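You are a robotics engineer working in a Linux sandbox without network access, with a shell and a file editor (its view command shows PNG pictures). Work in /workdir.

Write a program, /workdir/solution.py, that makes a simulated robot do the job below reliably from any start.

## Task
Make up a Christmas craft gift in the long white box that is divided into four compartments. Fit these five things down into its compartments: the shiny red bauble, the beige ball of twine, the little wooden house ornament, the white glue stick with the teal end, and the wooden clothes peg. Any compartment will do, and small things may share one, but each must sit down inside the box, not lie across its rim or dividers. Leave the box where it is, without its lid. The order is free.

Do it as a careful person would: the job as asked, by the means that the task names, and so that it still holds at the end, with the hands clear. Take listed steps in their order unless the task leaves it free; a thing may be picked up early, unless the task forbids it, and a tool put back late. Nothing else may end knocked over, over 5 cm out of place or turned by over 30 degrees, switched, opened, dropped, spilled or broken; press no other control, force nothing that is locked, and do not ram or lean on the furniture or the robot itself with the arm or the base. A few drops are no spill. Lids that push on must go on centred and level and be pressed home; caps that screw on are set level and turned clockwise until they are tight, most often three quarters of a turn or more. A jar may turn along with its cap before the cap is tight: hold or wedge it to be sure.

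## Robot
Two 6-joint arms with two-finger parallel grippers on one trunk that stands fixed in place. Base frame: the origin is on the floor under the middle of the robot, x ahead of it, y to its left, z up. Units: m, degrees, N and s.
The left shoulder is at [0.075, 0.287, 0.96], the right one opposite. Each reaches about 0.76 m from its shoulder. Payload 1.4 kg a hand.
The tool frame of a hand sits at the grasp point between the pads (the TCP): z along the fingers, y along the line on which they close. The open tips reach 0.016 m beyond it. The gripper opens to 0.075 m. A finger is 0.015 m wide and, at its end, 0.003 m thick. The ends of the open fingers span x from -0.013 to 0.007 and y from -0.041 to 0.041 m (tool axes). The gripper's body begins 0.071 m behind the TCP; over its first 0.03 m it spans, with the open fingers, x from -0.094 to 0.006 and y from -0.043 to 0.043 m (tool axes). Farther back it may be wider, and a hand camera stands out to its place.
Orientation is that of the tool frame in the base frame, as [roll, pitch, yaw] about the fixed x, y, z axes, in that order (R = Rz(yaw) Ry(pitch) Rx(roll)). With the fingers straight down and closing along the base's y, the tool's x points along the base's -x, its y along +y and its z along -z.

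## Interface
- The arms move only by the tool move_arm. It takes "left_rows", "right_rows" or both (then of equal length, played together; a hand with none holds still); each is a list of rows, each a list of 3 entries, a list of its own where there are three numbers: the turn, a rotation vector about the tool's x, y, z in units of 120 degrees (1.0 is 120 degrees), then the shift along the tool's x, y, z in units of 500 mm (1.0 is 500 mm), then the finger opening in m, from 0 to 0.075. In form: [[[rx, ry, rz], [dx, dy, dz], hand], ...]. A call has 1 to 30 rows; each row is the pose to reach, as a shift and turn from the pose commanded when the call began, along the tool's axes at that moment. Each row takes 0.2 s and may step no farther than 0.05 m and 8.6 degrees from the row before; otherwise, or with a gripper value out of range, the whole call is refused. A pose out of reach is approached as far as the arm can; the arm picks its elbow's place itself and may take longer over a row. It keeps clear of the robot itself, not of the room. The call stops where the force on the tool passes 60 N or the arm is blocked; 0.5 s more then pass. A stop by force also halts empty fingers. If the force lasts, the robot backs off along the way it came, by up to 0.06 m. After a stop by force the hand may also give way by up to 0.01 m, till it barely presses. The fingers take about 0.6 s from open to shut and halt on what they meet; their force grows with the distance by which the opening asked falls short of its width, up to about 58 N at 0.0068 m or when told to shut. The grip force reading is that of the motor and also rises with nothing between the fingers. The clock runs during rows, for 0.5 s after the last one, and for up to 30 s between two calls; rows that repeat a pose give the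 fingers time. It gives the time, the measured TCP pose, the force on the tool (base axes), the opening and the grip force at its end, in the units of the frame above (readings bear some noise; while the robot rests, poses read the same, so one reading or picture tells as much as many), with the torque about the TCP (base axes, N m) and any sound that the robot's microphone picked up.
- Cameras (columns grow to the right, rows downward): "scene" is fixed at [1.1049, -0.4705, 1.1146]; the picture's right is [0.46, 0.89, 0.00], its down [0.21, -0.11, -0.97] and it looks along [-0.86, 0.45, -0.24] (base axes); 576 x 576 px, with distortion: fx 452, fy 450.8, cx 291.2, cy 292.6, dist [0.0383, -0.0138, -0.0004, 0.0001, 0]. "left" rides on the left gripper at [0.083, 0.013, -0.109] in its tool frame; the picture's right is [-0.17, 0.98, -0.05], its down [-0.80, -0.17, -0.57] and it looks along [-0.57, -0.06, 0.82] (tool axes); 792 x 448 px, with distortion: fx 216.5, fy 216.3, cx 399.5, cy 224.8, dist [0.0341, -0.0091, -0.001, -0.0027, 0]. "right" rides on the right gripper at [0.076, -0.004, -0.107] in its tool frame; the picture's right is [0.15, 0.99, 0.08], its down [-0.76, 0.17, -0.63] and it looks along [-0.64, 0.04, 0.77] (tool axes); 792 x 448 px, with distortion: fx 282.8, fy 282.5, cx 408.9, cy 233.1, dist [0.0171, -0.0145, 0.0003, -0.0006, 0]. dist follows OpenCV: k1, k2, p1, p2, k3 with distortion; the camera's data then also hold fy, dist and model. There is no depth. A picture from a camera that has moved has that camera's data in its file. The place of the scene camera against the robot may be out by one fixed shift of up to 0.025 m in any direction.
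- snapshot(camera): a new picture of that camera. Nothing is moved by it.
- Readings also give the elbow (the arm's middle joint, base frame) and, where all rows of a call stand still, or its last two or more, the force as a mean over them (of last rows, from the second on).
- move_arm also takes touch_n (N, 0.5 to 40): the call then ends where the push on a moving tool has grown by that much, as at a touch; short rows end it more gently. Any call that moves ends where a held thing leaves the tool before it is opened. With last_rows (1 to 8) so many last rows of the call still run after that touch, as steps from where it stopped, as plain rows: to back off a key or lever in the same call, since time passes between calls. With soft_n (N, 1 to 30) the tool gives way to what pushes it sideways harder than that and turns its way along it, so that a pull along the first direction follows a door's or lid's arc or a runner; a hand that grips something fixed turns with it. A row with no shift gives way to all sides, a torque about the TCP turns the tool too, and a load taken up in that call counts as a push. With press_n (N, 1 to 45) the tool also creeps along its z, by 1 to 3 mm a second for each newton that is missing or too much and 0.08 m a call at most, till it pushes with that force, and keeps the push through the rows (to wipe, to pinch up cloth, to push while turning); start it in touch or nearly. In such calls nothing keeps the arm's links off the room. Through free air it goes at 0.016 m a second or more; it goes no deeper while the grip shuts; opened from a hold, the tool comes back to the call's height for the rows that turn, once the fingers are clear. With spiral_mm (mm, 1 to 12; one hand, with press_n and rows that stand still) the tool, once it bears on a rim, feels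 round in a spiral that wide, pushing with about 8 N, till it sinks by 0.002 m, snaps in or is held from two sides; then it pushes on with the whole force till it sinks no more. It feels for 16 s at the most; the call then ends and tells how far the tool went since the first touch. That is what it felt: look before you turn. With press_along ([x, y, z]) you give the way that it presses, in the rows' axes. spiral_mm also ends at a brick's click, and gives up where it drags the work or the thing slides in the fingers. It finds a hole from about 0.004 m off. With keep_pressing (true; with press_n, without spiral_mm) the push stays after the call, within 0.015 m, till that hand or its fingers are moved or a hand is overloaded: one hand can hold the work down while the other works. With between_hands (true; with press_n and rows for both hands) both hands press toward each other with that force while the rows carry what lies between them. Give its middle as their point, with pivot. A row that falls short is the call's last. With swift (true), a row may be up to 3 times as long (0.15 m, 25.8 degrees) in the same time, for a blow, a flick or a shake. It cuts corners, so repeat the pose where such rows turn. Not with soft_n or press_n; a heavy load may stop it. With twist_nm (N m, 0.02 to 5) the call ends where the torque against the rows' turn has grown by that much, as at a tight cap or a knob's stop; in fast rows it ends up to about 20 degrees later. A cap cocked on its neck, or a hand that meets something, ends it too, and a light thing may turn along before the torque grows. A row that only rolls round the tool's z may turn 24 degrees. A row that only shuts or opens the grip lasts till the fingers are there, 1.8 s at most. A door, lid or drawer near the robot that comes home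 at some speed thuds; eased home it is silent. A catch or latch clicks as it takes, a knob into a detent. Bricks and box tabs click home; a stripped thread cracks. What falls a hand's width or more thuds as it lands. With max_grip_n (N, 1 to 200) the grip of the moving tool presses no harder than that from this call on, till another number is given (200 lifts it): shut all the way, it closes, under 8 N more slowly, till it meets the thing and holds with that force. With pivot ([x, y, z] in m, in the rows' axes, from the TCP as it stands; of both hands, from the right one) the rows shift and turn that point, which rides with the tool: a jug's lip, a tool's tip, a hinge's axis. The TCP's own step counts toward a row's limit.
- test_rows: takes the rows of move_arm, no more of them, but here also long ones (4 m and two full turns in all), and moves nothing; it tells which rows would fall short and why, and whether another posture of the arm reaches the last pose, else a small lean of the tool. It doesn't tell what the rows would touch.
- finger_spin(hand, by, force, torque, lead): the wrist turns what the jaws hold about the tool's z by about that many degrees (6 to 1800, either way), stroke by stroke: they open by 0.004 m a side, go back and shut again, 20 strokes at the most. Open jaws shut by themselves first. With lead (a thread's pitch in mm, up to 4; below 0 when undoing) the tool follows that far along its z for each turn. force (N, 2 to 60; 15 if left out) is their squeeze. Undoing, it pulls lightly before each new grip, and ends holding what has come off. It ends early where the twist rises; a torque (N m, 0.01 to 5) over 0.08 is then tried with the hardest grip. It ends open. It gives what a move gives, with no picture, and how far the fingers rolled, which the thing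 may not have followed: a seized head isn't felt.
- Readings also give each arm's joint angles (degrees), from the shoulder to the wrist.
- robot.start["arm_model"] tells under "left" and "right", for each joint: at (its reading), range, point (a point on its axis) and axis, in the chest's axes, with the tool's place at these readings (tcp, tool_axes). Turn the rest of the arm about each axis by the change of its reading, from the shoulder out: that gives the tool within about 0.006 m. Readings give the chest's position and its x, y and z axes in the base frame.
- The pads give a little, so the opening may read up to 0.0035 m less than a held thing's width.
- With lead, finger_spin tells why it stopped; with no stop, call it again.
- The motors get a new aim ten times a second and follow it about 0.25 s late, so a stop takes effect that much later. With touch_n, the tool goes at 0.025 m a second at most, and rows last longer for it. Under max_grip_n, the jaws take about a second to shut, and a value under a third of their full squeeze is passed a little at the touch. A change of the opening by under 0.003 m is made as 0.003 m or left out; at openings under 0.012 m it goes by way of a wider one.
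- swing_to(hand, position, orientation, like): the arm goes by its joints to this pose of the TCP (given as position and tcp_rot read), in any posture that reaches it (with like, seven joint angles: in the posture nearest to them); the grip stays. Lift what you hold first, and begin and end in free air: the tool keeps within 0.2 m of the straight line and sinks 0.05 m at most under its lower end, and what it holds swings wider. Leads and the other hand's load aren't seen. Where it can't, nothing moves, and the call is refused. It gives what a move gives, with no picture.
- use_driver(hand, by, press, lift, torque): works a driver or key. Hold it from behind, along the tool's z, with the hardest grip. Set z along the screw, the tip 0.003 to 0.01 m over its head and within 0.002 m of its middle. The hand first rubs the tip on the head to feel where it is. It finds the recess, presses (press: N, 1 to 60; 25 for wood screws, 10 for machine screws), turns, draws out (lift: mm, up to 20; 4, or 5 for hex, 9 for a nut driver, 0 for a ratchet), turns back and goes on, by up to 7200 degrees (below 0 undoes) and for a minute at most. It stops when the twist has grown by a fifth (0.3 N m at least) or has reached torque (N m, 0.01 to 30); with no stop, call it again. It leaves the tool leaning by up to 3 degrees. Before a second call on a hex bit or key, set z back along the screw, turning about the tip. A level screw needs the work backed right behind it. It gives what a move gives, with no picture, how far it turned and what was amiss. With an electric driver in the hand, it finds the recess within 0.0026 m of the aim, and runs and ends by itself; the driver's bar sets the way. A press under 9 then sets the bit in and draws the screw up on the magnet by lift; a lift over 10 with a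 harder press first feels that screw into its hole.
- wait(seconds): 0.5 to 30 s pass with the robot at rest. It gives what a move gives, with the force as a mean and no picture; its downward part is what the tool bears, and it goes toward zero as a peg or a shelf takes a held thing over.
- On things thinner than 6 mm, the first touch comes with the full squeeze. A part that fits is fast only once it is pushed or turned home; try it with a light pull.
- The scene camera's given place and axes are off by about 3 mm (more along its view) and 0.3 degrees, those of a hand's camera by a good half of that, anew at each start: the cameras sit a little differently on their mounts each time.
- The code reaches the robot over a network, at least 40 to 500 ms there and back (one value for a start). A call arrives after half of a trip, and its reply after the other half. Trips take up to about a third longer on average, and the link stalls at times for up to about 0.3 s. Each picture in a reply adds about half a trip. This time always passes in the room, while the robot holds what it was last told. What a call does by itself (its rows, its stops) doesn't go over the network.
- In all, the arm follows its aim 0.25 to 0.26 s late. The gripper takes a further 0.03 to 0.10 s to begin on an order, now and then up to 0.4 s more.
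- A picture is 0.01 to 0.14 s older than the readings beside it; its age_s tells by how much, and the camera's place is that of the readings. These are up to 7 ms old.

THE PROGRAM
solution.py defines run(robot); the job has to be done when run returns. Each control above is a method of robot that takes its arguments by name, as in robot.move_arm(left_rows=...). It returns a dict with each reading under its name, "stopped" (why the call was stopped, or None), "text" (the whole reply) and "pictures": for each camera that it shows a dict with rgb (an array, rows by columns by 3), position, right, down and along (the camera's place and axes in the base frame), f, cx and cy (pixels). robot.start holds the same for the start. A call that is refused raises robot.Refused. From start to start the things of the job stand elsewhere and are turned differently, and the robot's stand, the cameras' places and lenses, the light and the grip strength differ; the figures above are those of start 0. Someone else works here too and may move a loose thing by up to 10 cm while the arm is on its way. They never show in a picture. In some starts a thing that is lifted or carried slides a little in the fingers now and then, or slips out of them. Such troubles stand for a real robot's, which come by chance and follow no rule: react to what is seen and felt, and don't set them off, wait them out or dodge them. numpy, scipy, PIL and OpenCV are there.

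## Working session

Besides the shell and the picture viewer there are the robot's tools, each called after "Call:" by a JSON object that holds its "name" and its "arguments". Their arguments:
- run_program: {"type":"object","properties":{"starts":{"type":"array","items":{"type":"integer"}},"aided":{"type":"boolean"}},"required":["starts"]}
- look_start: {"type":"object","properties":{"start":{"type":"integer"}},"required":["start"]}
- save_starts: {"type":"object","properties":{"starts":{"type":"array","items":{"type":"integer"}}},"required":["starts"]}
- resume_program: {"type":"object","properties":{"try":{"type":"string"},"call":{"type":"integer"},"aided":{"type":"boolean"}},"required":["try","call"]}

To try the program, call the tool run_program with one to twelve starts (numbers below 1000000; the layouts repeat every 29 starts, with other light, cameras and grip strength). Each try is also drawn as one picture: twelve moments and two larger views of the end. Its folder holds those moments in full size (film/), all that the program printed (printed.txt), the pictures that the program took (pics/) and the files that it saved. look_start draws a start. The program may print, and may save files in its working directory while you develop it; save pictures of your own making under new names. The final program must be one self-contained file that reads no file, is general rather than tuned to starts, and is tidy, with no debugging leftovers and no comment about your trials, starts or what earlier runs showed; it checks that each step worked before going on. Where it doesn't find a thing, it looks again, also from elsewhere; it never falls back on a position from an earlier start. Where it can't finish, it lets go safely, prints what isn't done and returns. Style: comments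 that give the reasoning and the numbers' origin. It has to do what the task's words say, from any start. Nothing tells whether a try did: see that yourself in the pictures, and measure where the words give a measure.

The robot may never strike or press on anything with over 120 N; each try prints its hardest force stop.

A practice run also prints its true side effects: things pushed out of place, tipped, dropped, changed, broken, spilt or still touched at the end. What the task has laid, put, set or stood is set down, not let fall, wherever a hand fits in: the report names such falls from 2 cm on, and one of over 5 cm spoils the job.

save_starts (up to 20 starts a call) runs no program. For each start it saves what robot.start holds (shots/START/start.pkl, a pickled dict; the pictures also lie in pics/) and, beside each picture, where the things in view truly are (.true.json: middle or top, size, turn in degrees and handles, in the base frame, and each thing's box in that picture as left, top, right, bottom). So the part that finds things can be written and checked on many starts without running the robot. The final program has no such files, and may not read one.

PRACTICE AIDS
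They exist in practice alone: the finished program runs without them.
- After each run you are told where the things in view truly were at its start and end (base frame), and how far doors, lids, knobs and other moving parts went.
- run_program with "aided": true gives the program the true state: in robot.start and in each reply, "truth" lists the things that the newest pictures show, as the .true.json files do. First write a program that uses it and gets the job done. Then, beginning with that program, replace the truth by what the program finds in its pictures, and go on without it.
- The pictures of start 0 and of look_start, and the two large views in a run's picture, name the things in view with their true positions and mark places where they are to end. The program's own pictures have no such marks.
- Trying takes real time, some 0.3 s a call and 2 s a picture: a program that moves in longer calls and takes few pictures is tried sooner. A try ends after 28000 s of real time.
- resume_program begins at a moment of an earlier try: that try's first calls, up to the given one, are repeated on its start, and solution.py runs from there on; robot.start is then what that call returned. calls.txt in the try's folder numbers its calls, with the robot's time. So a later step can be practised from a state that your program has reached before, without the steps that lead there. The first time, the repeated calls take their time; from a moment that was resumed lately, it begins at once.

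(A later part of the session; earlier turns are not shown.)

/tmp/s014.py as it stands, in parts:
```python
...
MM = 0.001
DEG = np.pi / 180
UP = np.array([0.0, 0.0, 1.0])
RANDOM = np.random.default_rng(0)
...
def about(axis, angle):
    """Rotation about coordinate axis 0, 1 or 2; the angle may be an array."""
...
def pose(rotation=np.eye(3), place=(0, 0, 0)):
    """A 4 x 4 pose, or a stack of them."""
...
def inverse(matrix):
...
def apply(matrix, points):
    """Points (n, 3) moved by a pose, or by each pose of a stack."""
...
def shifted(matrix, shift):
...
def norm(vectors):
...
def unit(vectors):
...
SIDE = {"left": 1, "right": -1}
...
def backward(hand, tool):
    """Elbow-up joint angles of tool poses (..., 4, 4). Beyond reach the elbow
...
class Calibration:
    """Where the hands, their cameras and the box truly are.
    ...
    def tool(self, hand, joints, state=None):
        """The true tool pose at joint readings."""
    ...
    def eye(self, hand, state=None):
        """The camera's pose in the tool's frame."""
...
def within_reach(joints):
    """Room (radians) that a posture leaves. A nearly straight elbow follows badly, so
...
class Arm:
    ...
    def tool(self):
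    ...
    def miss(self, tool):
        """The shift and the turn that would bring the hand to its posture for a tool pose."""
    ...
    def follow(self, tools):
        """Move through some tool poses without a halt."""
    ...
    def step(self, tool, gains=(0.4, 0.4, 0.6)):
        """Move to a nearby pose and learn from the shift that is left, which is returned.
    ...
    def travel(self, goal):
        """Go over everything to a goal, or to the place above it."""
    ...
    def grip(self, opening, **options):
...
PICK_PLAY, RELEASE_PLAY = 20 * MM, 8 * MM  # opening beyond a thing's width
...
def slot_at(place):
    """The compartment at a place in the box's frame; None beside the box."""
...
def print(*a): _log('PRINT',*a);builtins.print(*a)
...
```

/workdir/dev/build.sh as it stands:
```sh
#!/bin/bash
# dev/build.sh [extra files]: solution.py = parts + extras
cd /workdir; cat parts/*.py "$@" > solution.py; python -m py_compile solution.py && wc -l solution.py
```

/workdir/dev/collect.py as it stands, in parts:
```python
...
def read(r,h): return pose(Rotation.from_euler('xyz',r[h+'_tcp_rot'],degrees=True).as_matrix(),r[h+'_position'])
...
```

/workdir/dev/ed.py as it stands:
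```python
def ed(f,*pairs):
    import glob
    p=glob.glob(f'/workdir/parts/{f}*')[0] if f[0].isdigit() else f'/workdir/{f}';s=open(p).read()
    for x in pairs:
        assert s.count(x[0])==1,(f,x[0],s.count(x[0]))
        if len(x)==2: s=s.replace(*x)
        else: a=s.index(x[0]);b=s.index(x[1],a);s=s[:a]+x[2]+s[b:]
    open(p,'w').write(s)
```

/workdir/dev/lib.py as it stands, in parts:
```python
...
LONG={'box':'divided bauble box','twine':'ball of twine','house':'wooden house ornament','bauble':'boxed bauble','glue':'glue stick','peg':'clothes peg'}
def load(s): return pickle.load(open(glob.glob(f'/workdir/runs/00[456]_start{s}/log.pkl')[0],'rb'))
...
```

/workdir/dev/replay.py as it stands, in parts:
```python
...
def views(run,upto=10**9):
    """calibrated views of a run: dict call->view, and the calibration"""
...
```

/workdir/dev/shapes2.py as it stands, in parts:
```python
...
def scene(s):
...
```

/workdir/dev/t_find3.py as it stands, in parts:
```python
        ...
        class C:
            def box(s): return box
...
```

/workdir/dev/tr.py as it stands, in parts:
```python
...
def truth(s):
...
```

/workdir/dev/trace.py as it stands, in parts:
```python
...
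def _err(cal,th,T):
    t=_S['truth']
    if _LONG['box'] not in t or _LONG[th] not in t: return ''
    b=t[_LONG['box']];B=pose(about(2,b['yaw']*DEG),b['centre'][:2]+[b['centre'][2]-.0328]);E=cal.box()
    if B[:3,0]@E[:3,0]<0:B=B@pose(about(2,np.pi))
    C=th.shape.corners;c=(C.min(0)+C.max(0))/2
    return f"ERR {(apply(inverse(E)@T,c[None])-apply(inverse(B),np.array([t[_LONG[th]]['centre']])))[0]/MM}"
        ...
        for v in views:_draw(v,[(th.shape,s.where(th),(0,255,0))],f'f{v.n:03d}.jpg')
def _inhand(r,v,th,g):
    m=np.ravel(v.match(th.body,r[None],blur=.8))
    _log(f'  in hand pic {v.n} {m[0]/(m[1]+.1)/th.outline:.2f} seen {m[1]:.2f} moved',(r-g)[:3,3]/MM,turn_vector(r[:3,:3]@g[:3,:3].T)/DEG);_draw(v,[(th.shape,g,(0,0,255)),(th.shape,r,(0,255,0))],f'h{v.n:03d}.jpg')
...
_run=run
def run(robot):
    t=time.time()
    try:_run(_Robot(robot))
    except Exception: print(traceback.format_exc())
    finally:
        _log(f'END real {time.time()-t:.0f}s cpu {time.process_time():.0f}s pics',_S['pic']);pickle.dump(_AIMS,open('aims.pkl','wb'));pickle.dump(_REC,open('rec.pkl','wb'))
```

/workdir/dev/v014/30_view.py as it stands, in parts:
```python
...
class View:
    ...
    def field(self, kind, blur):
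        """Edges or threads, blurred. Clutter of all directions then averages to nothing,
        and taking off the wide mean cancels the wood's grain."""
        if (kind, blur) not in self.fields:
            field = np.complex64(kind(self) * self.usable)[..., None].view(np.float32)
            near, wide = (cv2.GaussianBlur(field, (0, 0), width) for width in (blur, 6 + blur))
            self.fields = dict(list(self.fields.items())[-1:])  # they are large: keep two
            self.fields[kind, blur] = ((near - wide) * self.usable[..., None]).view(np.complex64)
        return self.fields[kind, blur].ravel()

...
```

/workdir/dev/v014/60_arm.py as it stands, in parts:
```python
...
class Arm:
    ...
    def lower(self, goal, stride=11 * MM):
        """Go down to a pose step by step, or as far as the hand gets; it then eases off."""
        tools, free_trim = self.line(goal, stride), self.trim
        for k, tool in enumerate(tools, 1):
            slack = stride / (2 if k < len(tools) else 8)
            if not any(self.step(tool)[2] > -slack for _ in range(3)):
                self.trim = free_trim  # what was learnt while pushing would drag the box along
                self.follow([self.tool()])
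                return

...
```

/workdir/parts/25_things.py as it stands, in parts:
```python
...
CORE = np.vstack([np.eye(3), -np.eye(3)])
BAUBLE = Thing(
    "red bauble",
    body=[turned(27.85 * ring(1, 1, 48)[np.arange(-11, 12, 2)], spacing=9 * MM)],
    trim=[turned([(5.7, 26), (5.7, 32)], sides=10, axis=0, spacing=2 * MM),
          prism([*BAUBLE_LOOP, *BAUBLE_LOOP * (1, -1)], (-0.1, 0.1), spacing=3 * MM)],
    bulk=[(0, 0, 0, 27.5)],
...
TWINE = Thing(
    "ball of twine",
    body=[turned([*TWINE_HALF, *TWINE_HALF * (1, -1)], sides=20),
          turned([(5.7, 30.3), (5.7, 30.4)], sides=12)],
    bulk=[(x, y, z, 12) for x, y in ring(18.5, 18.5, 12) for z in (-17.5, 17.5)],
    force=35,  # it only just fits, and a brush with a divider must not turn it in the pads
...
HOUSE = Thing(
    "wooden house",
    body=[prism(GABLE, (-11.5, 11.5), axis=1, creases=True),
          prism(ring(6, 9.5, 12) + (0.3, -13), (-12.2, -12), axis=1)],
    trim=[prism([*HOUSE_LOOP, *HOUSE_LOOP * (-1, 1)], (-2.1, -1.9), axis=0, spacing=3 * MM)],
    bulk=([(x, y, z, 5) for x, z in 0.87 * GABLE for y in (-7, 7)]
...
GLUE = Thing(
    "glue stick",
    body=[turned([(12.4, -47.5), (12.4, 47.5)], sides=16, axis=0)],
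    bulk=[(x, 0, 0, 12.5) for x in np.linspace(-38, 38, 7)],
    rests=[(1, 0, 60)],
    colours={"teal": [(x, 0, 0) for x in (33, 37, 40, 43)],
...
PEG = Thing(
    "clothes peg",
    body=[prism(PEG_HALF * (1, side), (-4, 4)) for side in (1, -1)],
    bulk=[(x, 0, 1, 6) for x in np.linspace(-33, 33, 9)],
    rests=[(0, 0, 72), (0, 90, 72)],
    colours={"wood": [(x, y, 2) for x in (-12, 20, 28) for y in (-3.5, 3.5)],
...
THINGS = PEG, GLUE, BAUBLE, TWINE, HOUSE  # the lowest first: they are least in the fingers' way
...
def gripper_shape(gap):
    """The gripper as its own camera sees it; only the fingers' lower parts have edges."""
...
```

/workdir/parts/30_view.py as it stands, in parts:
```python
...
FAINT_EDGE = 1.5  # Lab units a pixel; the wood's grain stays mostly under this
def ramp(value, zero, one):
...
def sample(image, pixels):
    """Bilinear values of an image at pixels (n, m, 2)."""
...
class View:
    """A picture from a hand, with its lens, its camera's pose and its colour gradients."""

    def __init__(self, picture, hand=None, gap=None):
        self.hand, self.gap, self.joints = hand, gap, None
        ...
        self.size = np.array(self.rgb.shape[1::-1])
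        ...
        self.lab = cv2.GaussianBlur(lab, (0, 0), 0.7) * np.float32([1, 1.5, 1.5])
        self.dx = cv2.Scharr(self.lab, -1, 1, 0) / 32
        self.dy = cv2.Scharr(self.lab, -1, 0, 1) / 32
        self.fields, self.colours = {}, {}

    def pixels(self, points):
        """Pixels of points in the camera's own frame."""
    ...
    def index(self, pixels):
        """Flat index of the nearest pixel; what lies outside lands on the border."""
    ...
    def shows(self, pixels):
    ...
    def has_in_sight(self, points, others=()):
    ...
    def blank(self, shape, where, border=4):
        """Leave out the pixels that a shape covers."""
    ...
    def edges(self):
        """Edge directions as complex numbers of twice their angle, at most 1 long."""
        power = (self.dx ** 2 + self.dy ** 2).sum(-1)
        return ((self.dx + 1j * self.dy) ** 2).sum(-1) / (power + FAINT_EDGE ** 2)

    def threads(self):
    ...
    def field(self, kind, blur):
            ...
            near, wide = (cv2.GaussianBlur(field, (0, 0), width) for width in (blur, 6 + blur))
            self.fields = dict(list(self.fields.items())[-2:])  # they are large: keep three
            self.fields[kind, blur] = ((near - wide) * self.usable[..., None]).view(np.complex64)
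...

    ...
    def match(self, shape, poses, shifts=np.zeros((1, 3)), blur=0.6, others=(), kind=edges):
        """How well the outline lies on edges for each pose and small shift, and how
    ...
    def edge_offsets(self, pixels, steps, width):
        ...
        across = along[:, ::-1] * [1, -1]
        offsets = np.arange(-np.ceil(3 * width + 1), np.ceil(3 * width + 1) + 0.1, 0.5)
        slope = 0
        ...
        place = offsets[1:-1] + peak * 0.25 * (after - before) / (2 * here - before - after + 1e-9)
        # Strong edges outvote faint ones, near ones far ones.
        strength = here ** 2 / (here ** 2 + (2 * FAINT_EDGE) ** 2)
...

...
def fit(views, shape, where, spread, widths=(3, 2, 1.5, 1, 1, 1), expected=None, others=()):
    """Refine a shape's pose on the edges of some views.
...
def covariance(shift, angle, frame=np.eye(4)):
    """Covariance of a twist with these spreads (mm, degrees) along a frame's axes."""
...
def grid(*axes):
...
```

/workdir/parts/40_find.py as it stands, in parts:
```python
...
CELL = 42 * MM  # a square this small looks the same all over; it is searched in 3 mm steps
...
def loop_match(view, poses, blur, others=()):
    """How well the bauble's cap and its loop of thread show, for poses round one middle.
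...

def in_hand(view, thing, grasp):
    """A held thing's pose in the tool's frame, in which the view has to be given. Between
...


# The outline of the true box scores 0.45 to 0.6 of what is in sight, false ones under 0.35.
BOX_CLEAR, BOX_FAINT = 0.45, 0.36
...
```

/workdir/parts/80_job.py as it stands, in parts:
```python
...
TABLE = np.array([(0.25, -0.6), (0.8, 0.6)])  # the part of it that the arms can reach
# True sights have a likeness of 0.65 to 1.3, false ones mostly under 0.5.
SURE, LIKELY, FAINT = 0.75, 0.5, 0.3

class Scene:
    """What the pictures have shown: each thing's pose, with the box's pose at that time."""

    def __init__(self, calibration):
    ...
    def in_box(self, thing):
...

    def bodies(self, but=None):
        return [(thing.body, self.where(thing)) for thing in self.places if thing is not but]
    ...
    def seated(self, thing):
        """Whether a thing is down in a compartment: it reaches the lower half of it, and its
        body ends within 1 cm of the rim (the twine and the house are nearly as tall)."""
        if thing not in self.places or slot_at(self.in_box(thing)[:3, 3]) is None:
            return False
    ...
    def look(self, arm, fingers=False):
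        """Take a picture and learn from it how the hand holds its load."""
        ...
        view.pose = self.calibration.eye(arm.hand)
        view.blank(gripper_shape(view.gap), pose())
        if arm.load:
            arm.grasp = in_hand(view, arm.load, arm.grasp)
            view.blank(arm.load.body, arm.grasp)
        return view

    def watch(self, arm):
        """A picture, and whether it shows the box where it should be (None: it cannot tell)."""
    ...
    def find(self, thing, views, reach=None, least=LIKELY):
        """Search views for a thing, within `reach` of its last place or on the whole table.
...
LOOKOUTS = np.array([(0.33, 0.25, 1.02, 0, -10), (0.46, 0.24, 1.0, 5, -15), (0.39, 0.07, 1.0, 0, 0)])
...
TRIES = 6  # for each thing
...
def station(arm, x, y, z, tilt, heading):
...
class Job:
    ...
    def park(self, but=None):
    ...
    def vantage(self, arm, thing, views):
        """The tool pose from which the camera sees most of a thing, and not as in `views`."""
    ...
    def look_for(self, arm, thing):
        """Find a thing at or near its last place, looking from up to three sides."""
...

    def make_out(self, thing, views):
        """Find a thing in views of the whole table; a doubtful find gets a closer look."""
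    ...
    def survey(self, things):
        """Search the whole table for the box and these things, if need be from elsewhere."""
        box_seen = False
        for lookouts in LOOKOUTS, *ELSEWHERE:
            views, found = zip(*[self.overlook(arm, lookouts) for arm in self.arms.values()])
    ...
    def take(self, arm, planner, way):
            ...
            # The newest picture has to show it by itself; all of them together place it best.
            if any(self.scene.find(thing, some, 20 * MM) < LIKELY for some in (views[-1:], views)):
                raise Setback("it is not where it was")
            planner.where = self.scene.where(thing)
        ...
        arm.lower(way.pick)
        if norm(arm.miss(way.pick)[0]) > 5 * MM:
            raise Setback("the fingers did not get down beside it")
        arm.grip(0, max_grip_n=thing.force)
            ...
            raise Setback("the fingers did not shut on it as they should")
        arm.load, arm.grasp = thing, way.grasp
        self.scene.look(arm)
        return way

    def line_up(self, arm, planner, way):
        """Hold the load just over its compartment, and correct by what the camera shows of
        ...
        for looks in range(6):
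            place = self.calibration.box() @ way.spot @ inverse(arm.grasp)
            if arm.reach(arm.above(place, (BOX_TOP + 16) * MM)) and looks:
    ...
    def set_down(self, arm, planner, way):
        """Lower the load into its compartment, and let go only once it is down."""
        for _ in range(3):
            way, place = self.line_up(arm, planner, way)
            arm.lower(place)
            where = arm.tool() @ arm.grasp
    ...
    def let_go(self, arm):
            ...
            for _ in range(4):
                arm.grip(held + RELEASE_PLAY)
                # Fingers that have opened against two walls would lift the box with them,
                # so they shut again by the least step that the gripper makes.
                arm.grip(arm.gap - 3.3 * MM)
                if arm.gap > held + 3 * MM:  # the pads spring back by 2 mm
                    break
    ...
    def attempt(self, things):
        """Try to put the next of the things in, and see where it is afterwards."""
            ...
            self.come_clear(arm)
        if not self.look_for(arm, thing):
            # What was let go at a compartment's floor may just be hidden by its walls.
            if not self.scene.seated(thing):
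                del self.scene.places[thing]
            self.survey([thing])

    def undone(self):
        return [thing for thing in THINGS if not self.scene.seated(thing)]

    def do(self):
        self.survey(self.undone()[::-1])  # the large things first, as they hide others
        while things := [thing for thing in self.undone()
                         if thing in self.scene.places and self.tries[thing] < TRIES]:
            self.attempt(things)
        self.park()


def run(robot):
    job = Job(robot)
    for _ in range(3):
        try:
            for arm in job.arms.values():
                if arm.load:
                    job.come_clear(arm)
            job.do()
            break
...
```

```bash
cd /workdir/dev; python - <<'E'
from ed import ed
ed('40',("def in_hand(view, thing, grasp):","# The outline of the true box",'''def in_hand(view, thing, grasp, fingers):
    """A held thing's pose in the tool's frame, in which the view has to be given. Between
    the pads it can slide, and turn about y. Its depth shows only by its size, and not as
    well as it is known from the pick."""
    ray = unit((grasp - view.pose)[:3, 3] * (1, 0, 1))
    axes = np.array([np.cross((0, 1, 0), ray), (0, 1, 0), ray])
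    angles = np.arange(-30, 31, 5) * DEG
    shifts = grid(np.arange(-15, 16, 1.5), (-1.5, 0, 1.5), [0]) @ axes * MM
    poses = pose(about(1, angles) @ grasp[:3, :3], grasp[:3, 3])
    edges, seen = view.match(thing.body, poses, shifts, 1.5, fingers)
    # Of equal fits, the one nearest to the last known grasp counts.
    score = edges / (seen + 0.1) * (1 - 0.3 * abs(angles)[:, None] - 10 * norm(shifts))
    k, j = np.unravel_index(score.argmax(), score.shape)
    spread = covariance((4, 1, 1), (2, 6, 2), pose((axes @ grasp[:3, :3]).T))
    fits = [fit([view], thing.body, start, spread, expected=grasp, others=fingers)[0]
            for start in (grasp, shifted(poses[k], shifts[j]))]
    edges, seen = view.match(thing.body, np.array(fits), blur=0.8, others=fingers)
    score = np.ravel(edges / (seen + 0.1)) / thing.outline
    found = fits[score.argmax()] if score.max() > 0.4 else grasp
    if thing is BAUBLE:  # only its loop shows how it is turned
        angles = np.arange(-90, 91, 2) * DEG
        poses = pose(about(1, angles) @ grasp[:3, :3], found[:3, 3])
        score = loop_match(view, poses, 3, fingers) - 0.1 * ramp(abs(angles), 0, 15 * DEG)
        return poses[score.argmax()]
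    return found


'''))
ed('60',("                self.follow([self.tool()])\n","                self.follow([shifted(self.tool(), -3 * MM * UP)])\n"),
 ('"""Go down to a pose step by step, or as far as the hand gets; it then eases off."""','"""Go down to a pose step by step. A hand that is held up eases off to a touch."""'))
ed('80',("""        view.blank(gripper_shape(view.gap), pose())
""","        return view\n\n    def watch","""        fingers = gripper_shape(view.gap), pose()
        if arm.load:
            if arm.load is not PEG:  # pegs differ too much in size to tell a slide by
                arm.grasp = in_hand(view, arm.load, arm.grasp, [fingers])
            view.blank(arm.load.body, arm.grasp)
        view.blank(*fingers)
"""),
("""        arm.load, arm.grasp = thing, way.grasp
        self.scene.look(arm)
""","""        arm.load, arm.grasp = thing, shifted(way.grasp, short @ way.pick[:3, :3] * (1, 0, 1))
"""),
("""        if norm(arm.miss(way.pick)[0]) > 5 * MM:
""","""        short = arm.miss(way.pick)[0]
        if norm(short) > 5 * MM:
"""),
("def line_up(self, arm, planner, way):","def line_up(self, arm, planner, way, aside):"),
("self.calibration.box() @ way.spot @ inverse(arm.grasp)","self.calibration.box() @ shifted(way.spot, (aside, 0, 0)) @ inverse(arm.grasp)"),
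('''        """Lower the load into its compartment, and let go only once it is down."""
        for _ in range(3):
            way, place = self.line_up(arm, planner, way)
''','''        """Lower the load into its compartment, and let go only once it is down. If it
        catches on an edge, the next tries aim a little to either side."""
        for aside in 0, 0, -4 * MM, 4 * MM:
            way, place = self.line_up(arm, planner, way, aside)
'''),
("                arm.grip(held + RELEASE_PLAY)\n","                arm.release(held + RELEASE_PLAY)\n"),
("                arm.grip(arm.gap - 3.3 * MM)\n","                arm.release(arm.gap - 3.3 * MM)\n"),
("# True sights have a likeness","\n\nclass Scene","""# Good sights have a likeness of 0.75 to 1.5, false ones mostly under 0.5, far glimpses 0.15.
SURE, LIKELY, FAINT = 0.75, 0.5, 0.12
"""),
("    def bodies(self, but=None):","""    def slot(self, thing):
        return slot_at(self.in_box(thing)[:3, 3]) if thing in self.places else None

    def bodies(self, but=None):"""),
("        if thing not in self.places or slot_at(self.in_box(thing)[:3, 3]) is None:","        if self.slot(thing) is None:"),
("    def make_out(self, thing, views):",'''    def recheck(self, arm, things):
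        """See whether things in the box have been pushed aside; a hidden one keeps its place."""
        for thing in things:
            if self.scene.find(thing, [arm.view], CELL / 2, SURE) <= SURE:
                arm.travel(self.vantage(arm, thing, [arm.view]))
                self.scene.find(thing, [self.scene.watch(arm)[0]], 3 * CELL, SURE)

    def make_out(self, thing, views):'''),
("""        if not self.look_for(arm, thing):
            # What was""","\n\ndef run(robot)",'''        if not self.look_for(arm, thing):
            # What was let go at a compartment's floor may just be hidden by its walls.
            if not self.scene.seated(thing):
                del self.scene.places[thing]
            self.survey([thing])
        elif self.scene.seated(thing):
            # It may have shifted its neighbours; after the last thing, all get a look.
            others = [other for other in THINGS if other is not thing and self.scene.seated(other)]
            near = [other for other in others if self.scene.slot(other) == self.scene.slot(thing)]
            self.recheck(arm, near if self.undone() else others)

    def undone(self):
        return [thing for thing in THINGS if not self.scene.seated(thing)]

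    def do(self):
        wanted = self.undone()
        for _ in range(2):  # what was not found may show once the others are out of the way
            if wanted:
                self.survey(wanted)
            while things := [thing for thing in self.undone()
                             if thing in self.scene.places and self.tries[thing] < TRIES]:
                self.attempt(things)
            wanted = [thing for thing in THINGS if thing not in self.scene.places]
        self.park()
'''),
("""        box_seen = False
""","""        # The plainest come first: once known, they cannot be taken for the others.
        things = [thing for thing in (BAUBLE, GLUE, TWINE, HOUSE, PEG) if thing in things]
        box_seen = False
"""))
ed('dev/trace.py',("def _inhand(r,v,th,g):","def _inhand(r,v,th,g,f):"),("c=(C.min(0)+C.max(0))/2","c=(C.min(0)+C.max(0))/2-(th is HOUSE)*np.array([.003,0,0])"))
E
cat /tmp/a.log | grep -c -E "All five|Not done"; (python t_find3.py house,twine SC 0 2 > /tmp/f0.log 2>&1 &) ; python t_find3.py house,twine SC 1 2; sleep 45; cat /tmp/f0.log
```

```text
6
011_start2  | twine 13 1.21 d9 3s | house 13 0.73 d9 137s | house 227 0.94 d3 1s | house 231 0.89 d6 1s | house 266 0.88 d1 1s | twine 174 1.14 d3 0s | twine 178 0.97 d6 0s | twine 181 0.61 d135 1s | twine 183 1.62 d4 0s | twine 185 1.10 d3 0s
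012_start15  | twine 13 1.26 d7 3s | house 13 0.83 d4 21s | house 188 1.30 d2 1s | house 195 1.33 d3 1s | house 228 0.78 d2 1s | twine 152 1.23 d20 0s | twine 156 0.99 d19 0s | twine 186 1.60 d2 0s
012_start3  | twine 14 1.33 d10 3s | house 14 0.31 d242 117s | house 190 0.88 d2 1s | house 195 1.01 d2 1s | house 229 1.02 d2 1s | twine 148 1.04 d2 0s | twine 152 1.00 d2 0s | twine 188 1.48 d1 0s
012_start6  | twine 13 1.23 d12 3s | house 13 0.82 d14 21s | house 208 1.32 d10 1s | house 211 1.44 d9 1s | house 249 1.10 d2 1s | twine 167 1.32 d3 0s | twine 172 1.21 d6 0s | twine 205 1.67 d2 0s
Still running in the background as job /tmp/bash_jobs.1000/9bb5c31b40f1 (pid 7806).
```

```bash
cd /workdir/dev; cat /tmp/f0.log; kill -- -$(cat /tmp/bash_jobs.1000/9bb5c31b40f1/pid); pkill -f t_find3; cat tr.py | head -20; cat > cover.py <<'E'
from lib import *
from tr import truth
class A: pass
P=grid(np.arange(.28,.77,.04),np.arange(-.08,.57,.04),[.79])
CAM=[]
for s in 0,3,5,9:
    st=pickle.load(open(f'/workdir/shots/{s}/start.pkl','rb'));cal=Calibration(st)
    for h in SIDE:
        v=View(st['pictures'][h]);v.pose=cal.eye(h);v.blank(gripper_shape(.075),pose());CAM.append((h,v,cal.eye(h)))
def cov(L):
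    o=[]
    for h,v,e in CAM:
        a=A();a.hand=h;C=station(a,*L)@e;Q=apply(inverse(C),P*(1,SIDE[h],1))
        o.append(np.mean([v.shows(v.pixels(Q+c)) for c in .025*CORE],0)**2*ramp(norm(Q),.52,.32))
    return np.array(o)
def show(Ls):
    c=sum(cov(L) for L in Ls).mean(0).reshape(13,-1);print((c[::-1,::-1]*10).astype(int))
show(LOOKOUTS)
W=(norm(P[:,:2]-(.06,.3))<.68)*(P[:,1]>-.01)
def ok(L):
    a=A();a.hand='left';return within_reach(backward('left',station(a,*L)))>8*DEG and L[0]>.27 and .97<=L[2]<=1.03 and -.02<L[1]<.45 and -12<L[3]<25 and abs(L[4])<45
def val(cs): return ((1-np.exp(-1.5*sum(cs)))*W).mean()
Ls=list(LOOKOUTS)+[np.array([.5,.3,1,0,0])];cs=[cov(L) for L in Ls]
for it in range(1500):
    L=Ls[3]+RANDOM.normal(0,(.04,.06,.01,5,15))
    if ok(L) and val(cs[:3]+[c:=cov(L)])>val(cs): Ls[3]=L;cs[3]=c
print(Ls[3]);show(Ls)
print(np.array([truth(s)[LONG['house']]['centre'][:2] for s in range(29)]).T)
E
python cover.py
```

```text
011_start1  | twine 14 1.10 d17 3s | house 14 0.53 d25 134s | house 214 1.20 d2 1s | house 219 1.08 d1 1s | house 284 0.87 d2 1s | twine 173 1.11 d0 0s | twine 180 1.15 d1 0s | twine 212 1.62 d0 0s
012_start11  | twine 13 0.65 d3 20s | house 13 0.55 d12 119s | house 304 0.84 d2 1s | house 309 1.03 d2 1s | house 345 1.01 d1 1s | twine 259 1.53 d2 0s | twine 265 1.20 d2 0s | twine 302 0.98 d3 0s
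012_start18  | twine 13 1.49 d3 3s | house 13 0.87 d2 22s | house 186 0.64 d11 3s | house 190 1.21 d2 1s | house 225 0.73 d1 5s | twine 139 1.10 d7 0s | twine 144 1.02 d10 0s | twine 183 1.50 d3 0s
import json,glob,pickle
def truth(s):
    d={}
    for f in glob.glob(f'/workdir/shots/{s}/pics/*.true.json'):
        for t in json.load(open(f))['things']: d[t['name']]=t
    return d
if __name__=='__main__':
    import os
    S=sorted(int(x) for x in os.listdir('/workdir/shots'))
    for n in truth(0):
        print(n)
        for s in S:
            t=truth(s).get(n)
            print('  ',s,t and (t['centre'],t['size'],t['yaw'],t['tilt'],t['foot_top_z']))
[[ 0  0  0  0  0  0  0  0  0  0  0  0  0  0  0  0  0]
 [ 0  0  0  1  1  1  0  0  2  2  2  1  0  0  0  0  0]
 [ 0  0  1  2  3  3  0  0  3  3  4  4  3  1  1  0  0]
 [ 0  2  3  3  4  5  2  1  5  5  5  7  4  2  2  1  0]
 [ 1  3  4  5  5  6  7  8  8  7  7  9  4  4  4  2  0]
 [ 2  4  5  7  8  8 10 13 14 11  9 12  8  9  8  3  0]
 [ 2  5  7  9 12 11 12 16 18 16 12 15 13 12 10  3  3]
 [ 1  5  7 10 14 16 15 19 21 21 18 18 14 13 12  8  8]
 [ 1  3  5  9 14 17 18 22 23 23 23 18 17 17 15 12  9]
 [ 2  3  4  7 10 13 18 21 24 24 24 22 22 19 17 14 10]
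 [ 2  4  5  7  9 11 13 16 19 22 23 23 23 21 18 15 11]
 [ 2  3  4  6  8 10 12 13 15 16 18 19 19 18 17 14 11]
 [ 0  0  2  4  6  7  8  9 10 10 10 12 12 12 11  9  7]]
[ 0.49  0.32  0.97 12.95 43.02]
[[ 0  0  1  1  2  0  0  3  4  4  3  2  1  0  0  0  0]
 [ 0  1  3  4  5  4  1  5  7  7  6  5  4  2  0  0  0]
 [ 1  3  5  7  8  9  6  6 10 10  9  9  7  4  2  1  0]
 [ 1  4  7  9 11 12 10  9 13 12 12 13 10  5  4  2  0]
 [ 1  3  6 11 13 15 16 17 17 16 16 15  8  6  5  2  0]
 [ 4  5  7 12 17 18 20 23 24 20 17 16 10  9  8  3  0]
 [ 8 11 15 18 21 21 22 26 27 23 16 16 13 12 10  3  3]
 [ 7 12 16 20 24 26 25 28 27 25 18 18 14 13 12  8  8]
 [ 7 10 13 19 24 27 27 28 24 23 23 18 17 17 15 12  9]
 [ 8 11 13 17 19 21 22 22 24 24 24 22 22 19 17 14 10]
 [ 8 11 14 16 16 13 14 16 19 22 23 23 23 21 18 15 11]
 [ 7  9 11 11  9 10 12 13 15 16 18 19 19 18 17 14 11]
 [ 2  3  4  4  6  7  8  9 10 10 10 12 12 12 11  9  7]]
[[0.54 0.62 0.58 0.54 0.68 0.58 0.5  0.63 0.65 0.52 0.6  0.56 0.68 0.63 0.6  0.59 0.61 0.64 0.58 0.62 0.54 0.62 0.55 0.72 0.49 0.47 0.61 0.6  0.65]
 [0.31 0.17 0.24 0.38 0.02 0.12 0.27 0.23 0.22 0.29 0.3  0.22 0.05 0.11 0.18 0.23 0.09 0.15 0.17 0.14 0.3  0.24 0.27 0.21 0.29 0.26 0.24 0.25 0.2 ]]
```

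```bash
cd /workdir/dev; python - <<'E'
s=open('cover.py').read()
a=s.index('for it in range(1500)');b=s.index('print(np.array([truth')
s=s[:a]+'''for it in range(5000):
    k=[0,1,3][it%3];L=Ls[k]+RANDOM.normal(0,(.03,.04,.01,4,12));L[2]=max(L[2],.98)
    if ok(L) and val(cs[:k]+[c:=cov(L)]+cs[k+1:])>val(cs): Ls[k]=L;cs[k]=c
print(np.array(Ls));show(Ls)
'''
open('cover2.py','w').write(s.replace('show(LOOKOUTS)',''))
E
python cover2.py
```

```text
[[ 0.35  0.32  0.98 -1.35 -1.15]
 [ 0.53  0.3   0.98 19.55 -2.07]
 [ 0.39  0.07  1.    0.    0.  ]
 [ 0.48  0.32  0.98  9.63 43.09]]
[[ 1  2  3  4  2  3  4  7  7  5  2  3  2  0  0  0  0]
 [ 2  4  6  7  7  6  6 10 10  8  6  6  5  3  0  0  0]
 [ 5  7  9 10 12 11  9 13 13 12 11 11  9  6  4  1  0]
 [ 5  9 11 13 15 17 17 18 17 15 14 14 12  9  6  3  0]
 [ 6  8 12 15 17 21 23 23 21 19 16 18 14 11  8  4  0]
 [ 7  8  9 15 18 25 27 28 27 21 18 18 15 12  9  3  1]
 [ 8 10 10 12 17 26 28 30 30 23 16 18 17 15 10  3  2]
 [ 9 11 14 13 12 20 24 26 24 18 13 18 17 14 11  6  6]
 [10 13 15 18 16 21 23 23 18 13 16 15 16 14 11  9  7]
 [11 14 16 19 22 23 22 18 16 16 16 15 15 13 11  9  7]
 [12 14 16 19 20 19 17 16 17 17 17 16 15 14 12 10  8]
 [11 14 15 16 14 13 13 14 16 16 16 16 15 14 12 10  8]
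 [ 8 10 11 10  8  9  9  9 10 11 10 11 10  9  8  6  5]]
```

```bash
cd /workdir/dev; python - <<'E'
from ed import ed
ed('40',("""    return total / (max(seen, 0.3 * len(views), 0.5) + 0.1 * len(views))""","""    count = min(len(views), 5)
    return total / (max(seen, 0.3 * count, 0.5) + 0.1 * count)"""),
("near = ramp(norm((where - view.pose)[:3, 3]), 0.65, 0.45)  # farther off it is a smudge","near = ramp(norm((where - view.pose)[:3, 3]), EYESHOT, 0.7 * EYESHOT)"),
("CELL = 42 * MM","EYESHOT = 0.62  # farther off, a thing is a smudge\nCELL = 42 * MM"),
("""        near = [view for view in views if view.has_in_sight(
            apply(inverse(view.pose), poses[0, :3, 3] + shifts[::13]), others).any()]
""","""        spots = poses[0, :3, 3] + shifts[::13]
        near = [view for view in views if norm(spots - view.pose[:3, 3]).max() < EYESHOT
                and view.has_in_sight(apply(inverse(view.pose), spots), others).any()]
"""),("(seen + 0.25 * len(views))","(seen + 0.25 * min(len(views), 5))"))
ed('60',("    def look(self):",'''    def release(self, opening):
        with suppress(Setback):  # the robot stops a call in which it notices the load gone
            self.grip(opening)

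    def look(self):'''))
ed('80',("    def find(self, thing, views, reach=None, least=LIKELY):","        for view in views:\n            view.pose = self.calibration.camera",'''    def find(self, thing, views, reach=None, least=LIKELY, enough=SURE):
        """Search views for a thing, within `reach` of its last place or on the whole table,
        till a likeness is enough. Returns the best one, and notes its place if over `least`."""
'''),("            if best > SURE:\n","            if best > enough:\n"),
("def make_out(self, thing, views):","def make_out(self, thing, views, enough):"),
("self.scene.find(thing, views, least=FAINT)","self.scene.find(thing, views, least=FAINT, enough=enough)"),
("""                things = [thing for thing in things if not self.make_out(thing, sum(views, []))]
""","""                # At first, only the usual way up is worth the time.
                enough = FAINT if lookouts is LOOKOUTS else LIKELY
                things = [thing for thing in things
                          if not self.make_out(thing, sum(views, []), enough)]
"""),
("# For the left hand (the right","FREE_AIR","""# For the left hand (the right one mirrors them): x, y, z, tilt, heading. From 22 cm over
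# the table the four lookouts show most of this arm's half of it twice or more.
PARKED = 0.25, 0.48, 1.02, 0, 0
LOOKOUTS = [(0.34, 0.31, 0.99, 0, 0), (0.48, 0.32, 0.98, 10, 40),
            (0.52, 0.28, 0.98, 18, -5), (0.39, 0.07, 1.0, 0, 0)]
# For what they miss: lookouts farther out, and then nearer in and from the side.
ELSEWHERE = [
    [(0.42, 0.42, 1.0, 10, 10), (0.55, 0.17, 0.98, 22, 10), (0.46, 0.03, 0.98, 15, -40)],
    [(0.28, 0.42, 0.98, 0, 30), (0.3, 0.12, 0.98, 0, -60), (0.44, 0.16, 0.98, 5, -70)]]
"""))
E
cd ..; dev/build.sh dev/trace.py; time python dev/smoke.py 014_start5 11; cut -c1-150 /tmp/smoke/log.txt | grep -v " mv "
```

```text
1902 solution.py
Traceback (most recent call last):
  File "<string>", line 1899, in run
  File "<string>", line 1817, in run
  File "<string>", line 1802, in do
  File "<string>", line 1660, in survey
  File "<string>", line 1643, in make_out
  File "<string>", line 1623, in look_for
  File "<string>", line 1851, in g
  File "<string>", line 1515, in watch
  File "<string>", line 1501, in look
  File "<string>", line 1851, in g
  File "<string>", line 1221, in look
  File "<string>", line 1847, in snapshot
  File "/workdir/dev/smoke.py", line 14, in snapshot
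    if s.n>LIM: raise KeyError('end')
                ^^^^^^^^^^^^^^^^^^^^^
KeyError: 'end'

[1 0s] MEM 158
[3 0s]   pic 3 left tilt  1 cant   0 lean   0
[4 0s] MEM 219
[5 0s]   pic 5 left tilt 10 cant  -6 lean   8
[7 0s]   pic 7 left tilt 18 cant   1 lean  18
[8 0s] MEM 248
[9 0s]   pic 9 left tilt  6 cant  -3 lean   5
[9 0s] MEM 313
[9 0s]   box in pic 7 True 0.53 seen 1.00 [450.4 -85.9 768.7] 6.8
[9 0s]   box in pic 5 True 0.52 seen 1.00 [450.9 -86.6 768.3] 6.7
[9 0s]   box in pic 3 True 0.46 seen 0.79 [453.5 -86.8 765.8] 7.2
[9 0s]  find_box True 7s
[12 0s]   pic 12 right tilt  1 cant   0 lean  -0
[14 0s]   pic 14 right tilt 10 cant   6 lean   8
[16 0s]   pic 16 right tilt 18 cant  -1 lean  18
[18 0s]   pic 18 right tilt  6 cant   3 lean   5
[18 0s]   box in pic 18 True 0.44 seen 0.94 [472.2 -80.1 766.5] 8.5
[18 0s]   box in pic 16 True 0.45 seen 0.97 [470.8 -81.2 766.4] 8.2
[18 0s]   box in pic 14 True 0.45 seen 0.97 [471.  -80.7 766. ] 8.2
[18 0s]   box in pic 12 True 0.47 seen 0.79 [471.3 -80.5 765.6] 8.2
[18 0s] MEM 444
[18 0s]  find red bauble [9, 7, 5, 3, 18, 16, 14, 12] () -> 0.94 [-125.7 -204.3   26.1] rpy[   7.   -9. -104.] ERR [-0.3  1.5 -1.1] 15s
[18 0s]  find glue stick [9, 7, 5, 3, 18, 16, 14, 12] () -> 0.38 [282.7 405.7  10.7] rpy[  0.   0. -16.] ERR [275.5 685.4  -1.1] 6s
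[20 0s] MEM 554
[21 0s]   pic 21 left tilt 20 cant  20 lean   2
[21 0s]   box in pic 21 True 0.49 seen 1.00 [471.3 -80.3 765.5] 8.3
[21 0s]  find glue stick [21] (0.042, 0.75) -> 0.46 [282.9 405.3  10.7] rpy[  0.   0. -16.] ERR [275.8 685.   -1.1] 0s
[21 0s]  find glue stick [21] (0.126, 0.75) -> 0.46 [282.9 405.3  10.7] rpy[  0.   0. -16.] ERR [275.8 685.   -1.1] 0s
[23 0s]   pic 23 left tilt 16 cant  16 lean   0
[23 0s]   box in pic 23 True 0.53 seen 1.00 [471.4 -80.3 765.5] 8.3
[23 0s]  find glue stick [23] (0.042, 0.75) -> 0.46 [282.8 405.4  10.7] rpy[  0.   0. -16.] ERR [275.6 685.1  -1.1] 0s
[23 0s]  find glue stick [23] (0.126, 0.75) -> 0.46 [282.8 405.4  10.7] rpy[  0.   0. -16.] ERR [275.6 685.1  -1.1] 0s
[24 0s] MEM 607
[25 0s]   pic 25 left tilt 21 cant  21 lean  -1
[25 0s]   box in pic 25 True 0.54 seen 1.00 [471.4 -80.3 765.5] 8.3
[25 0s]  find glue stick [25] (0.042, 0.75) -> 0.47 [282.7 405.4  10.7] rpy[  0.   0. -16.] ERR [275.6 685.1  -1.1] 0s
[25 0s]  find glue stick [25] (0.126, 0.75) -> 0.47 [282.7 405.4  10.7] rpy[  0.   0. -16.] ERR [275.6 685.1  -1.1] 0s
[25 0s]  find glue stick [21, 23, 25] (0.168,) -> 0.54 [282.9 377.6  12.3] rpy[  0.  -0. -16.] ERR [275.8 657.3   0.5] 1s
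[25 0s]  find ball of twine [9, 7, 5, 3, 18, 16, 14, 12] () -> 1.50 [-43.4 253.7  29.7] rpy[ -0.  -0. -10.] ERR [0.7 0.1 0. ] 3s
[25 0s]  find wooden house [9, 7, 5, 3, 18, 16, 14, 12] () -> 0.68 [131.1 188.3  26.9] rpy[ -0.   0. 116.] ERR [ 1.   1.9 -0.4] 22s
[26 0s] PRINT Traceback (most recent call last):
  File "<string>", line 1899, in run
  File "<string>", line 1817, in run
  File "<string>", line 1802, in do
  File "<string>", line 1660, in survey
  File "<string>", line 1643, in make_out
  File "<string>", line 1623, in look_for
  File "<string>", line 1851, in g
  File "<string>", line 1515, in watch
  File "<string>", line 1501, in look
  File "<string>", line 1851, in g
  File "<string>", line 1221, in look
  File "<string>", line 1847, in snapshot
  File "/workdir/dev/smoke.py", line 14, in snapshot
    if s.n>LIM: raise KeyError('end')
                ^^^^^^^^^^^^^^^^^^^^^
KeyError: 'end'

[26 0s] END real 59s cpu 60s pics 11
real	0m59.371s
user	0m58.497s
sys	0m1.217s
```

```bash
cd /workdir/dev; python - <<'E'
from ed import ed
ed('30',("[-2:])  # they are large: keep three","[-1:])  # they are large: keep two"),
("""        self.dx = cv2.Scharr(self.lab, -1, 1, 0) / 32
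        self.dy = cv2.Scharr(self.lab, -1, 0, 1) / 32
""",""),
("""        power = (self.dx ** 2 + self.dy ** 2).sum(-1)
        return ((self.dx + 1j * self.dy) ** 2).sum(-1) / (power + FAINT_EDGE ** 2)
""","""        squares = ((cv2.Scharr(self.lab, -1, 1, 0) + 1j * cv2.Scharr(self.lab, -1, 0, 1)) / 32) ** 2
        return squares.sum(-1) / (abs(squares).sum(-1) + FAINT_EDGE ** 2)
"""),
("        offsets = np.arange(-np.ceil(3 * width + 1)","        # Strong edges outvote","""        offsets = np.arange(-np.ceil(3 * width + 2), np.ceil(3 * width + 2) + 0.1, 0.5)
        line = pixels[:, None] + offsets[:, None] * across[:, None]
        shades = sum(sample(self.lab, line + slide * along[:, None]) for slide in range(-2, 3)) / 5
        slope = norm(shades[:, 4:] - shades[:, :-4]) / 2
        before, here, after = slope[:, :-2], slope[:, 1:-1], slope[:, 2:]
        peak = (here > before) & (here >= after) & self.shows(line[:, 3:-3])
        place = offsets[3:-3] + peak * 0.25 * (after - before) / (2 * here - before - after + 1e-9)
"""),
("its camera's pose and its colour gradients.","its camera's pose and what it shows of edges."))
ed('80',("# Good sights have a likeness","\n\nclass Scene","""# A thing seen from near by has a likeness of 0.75 to 1.6, a look-alike mostly under 0.55.
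# Less will do to tell that it is still in its place, and a glimpse is worth a closer look.
SURE, LIKELY, STILL_THERE, FAINT = 0.75, 0.6, 0.45, 0.12
"""),
("""            if any(self.scene.find(thing, some, 20 * MM) < LIKELY for some in (views[-1:], views)):
""","""            if any(self.scene.find(thing, some, 20 * MM, STILL_THERE) <= STILL_THERE
                   for some in (views[-1:], views)):
"""))
E
grep -n "self.dx\|\.dy" ../parts/*; cd ..; dev/build.sh dev/trace.py; time python dev/smoke.py 014_start5 8 >/dev/null; cut -c1-150 /tmp/smoke/log.txt | grep -E "box in|find|MEM|Error"
```

```text
1899 solution.py
[1 0s] MEM 149
[4 0s] MEM 211
[9 0s] MEM 281
[9 0s]   box in pic 7 True 0.52 seen 1.00 [450.5 -85.9 768.7] 6.8
[9 0s]   box in pic 5 True 0.52 seen 1.00 [451.  -86.6 768.4] 6.7
[9 0s]   box in pic 3 True 0.46 seen 0.79 [453.4 -86.9 765.9] 7.2
[9 0s]  find_box True 7s
[18 0s]   box in pic 18 True 0.44 seen 0.94 [472.2 -80.  766.5] 8.5
[18 0s]   box in pic 16 True 0.45 seen 0.97 [470.7 -81.2 766.5] 8.2
[18 0s]   box in pic 14 True 0.45 seen 0.97 [471.  -80.7 766. ] 8.2
[18 0s]   box in pic 12 True 0.47 seen 0.79 [471.3 -80.5 765.6] 8.2
[18 0s] MEM 373
[18 0s]  find red bauble [9, 7, 5, 3, 18, 16, 14, 12] () -> 0.94 [-125.8 -204.3   26.1] rpy[   9.  -10. -104.] ERR [-0.4  1.6 -0.8] 15s
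[18 0s]  find glue stick [9, 7, 5, 3, 18, 16, 14, 12] () -> 0.38 [282.4 405.1  10.8] rpy[  0.  -0. -17.] ERR [275.2 684.8  -1. ] 6s
[20 0s] MEM 482
    if s.n>LIM: raise KeyError('end')
KeyError: 'end'
real	0m30.831s
user	0m30.204s
sys	0m1.033s
```

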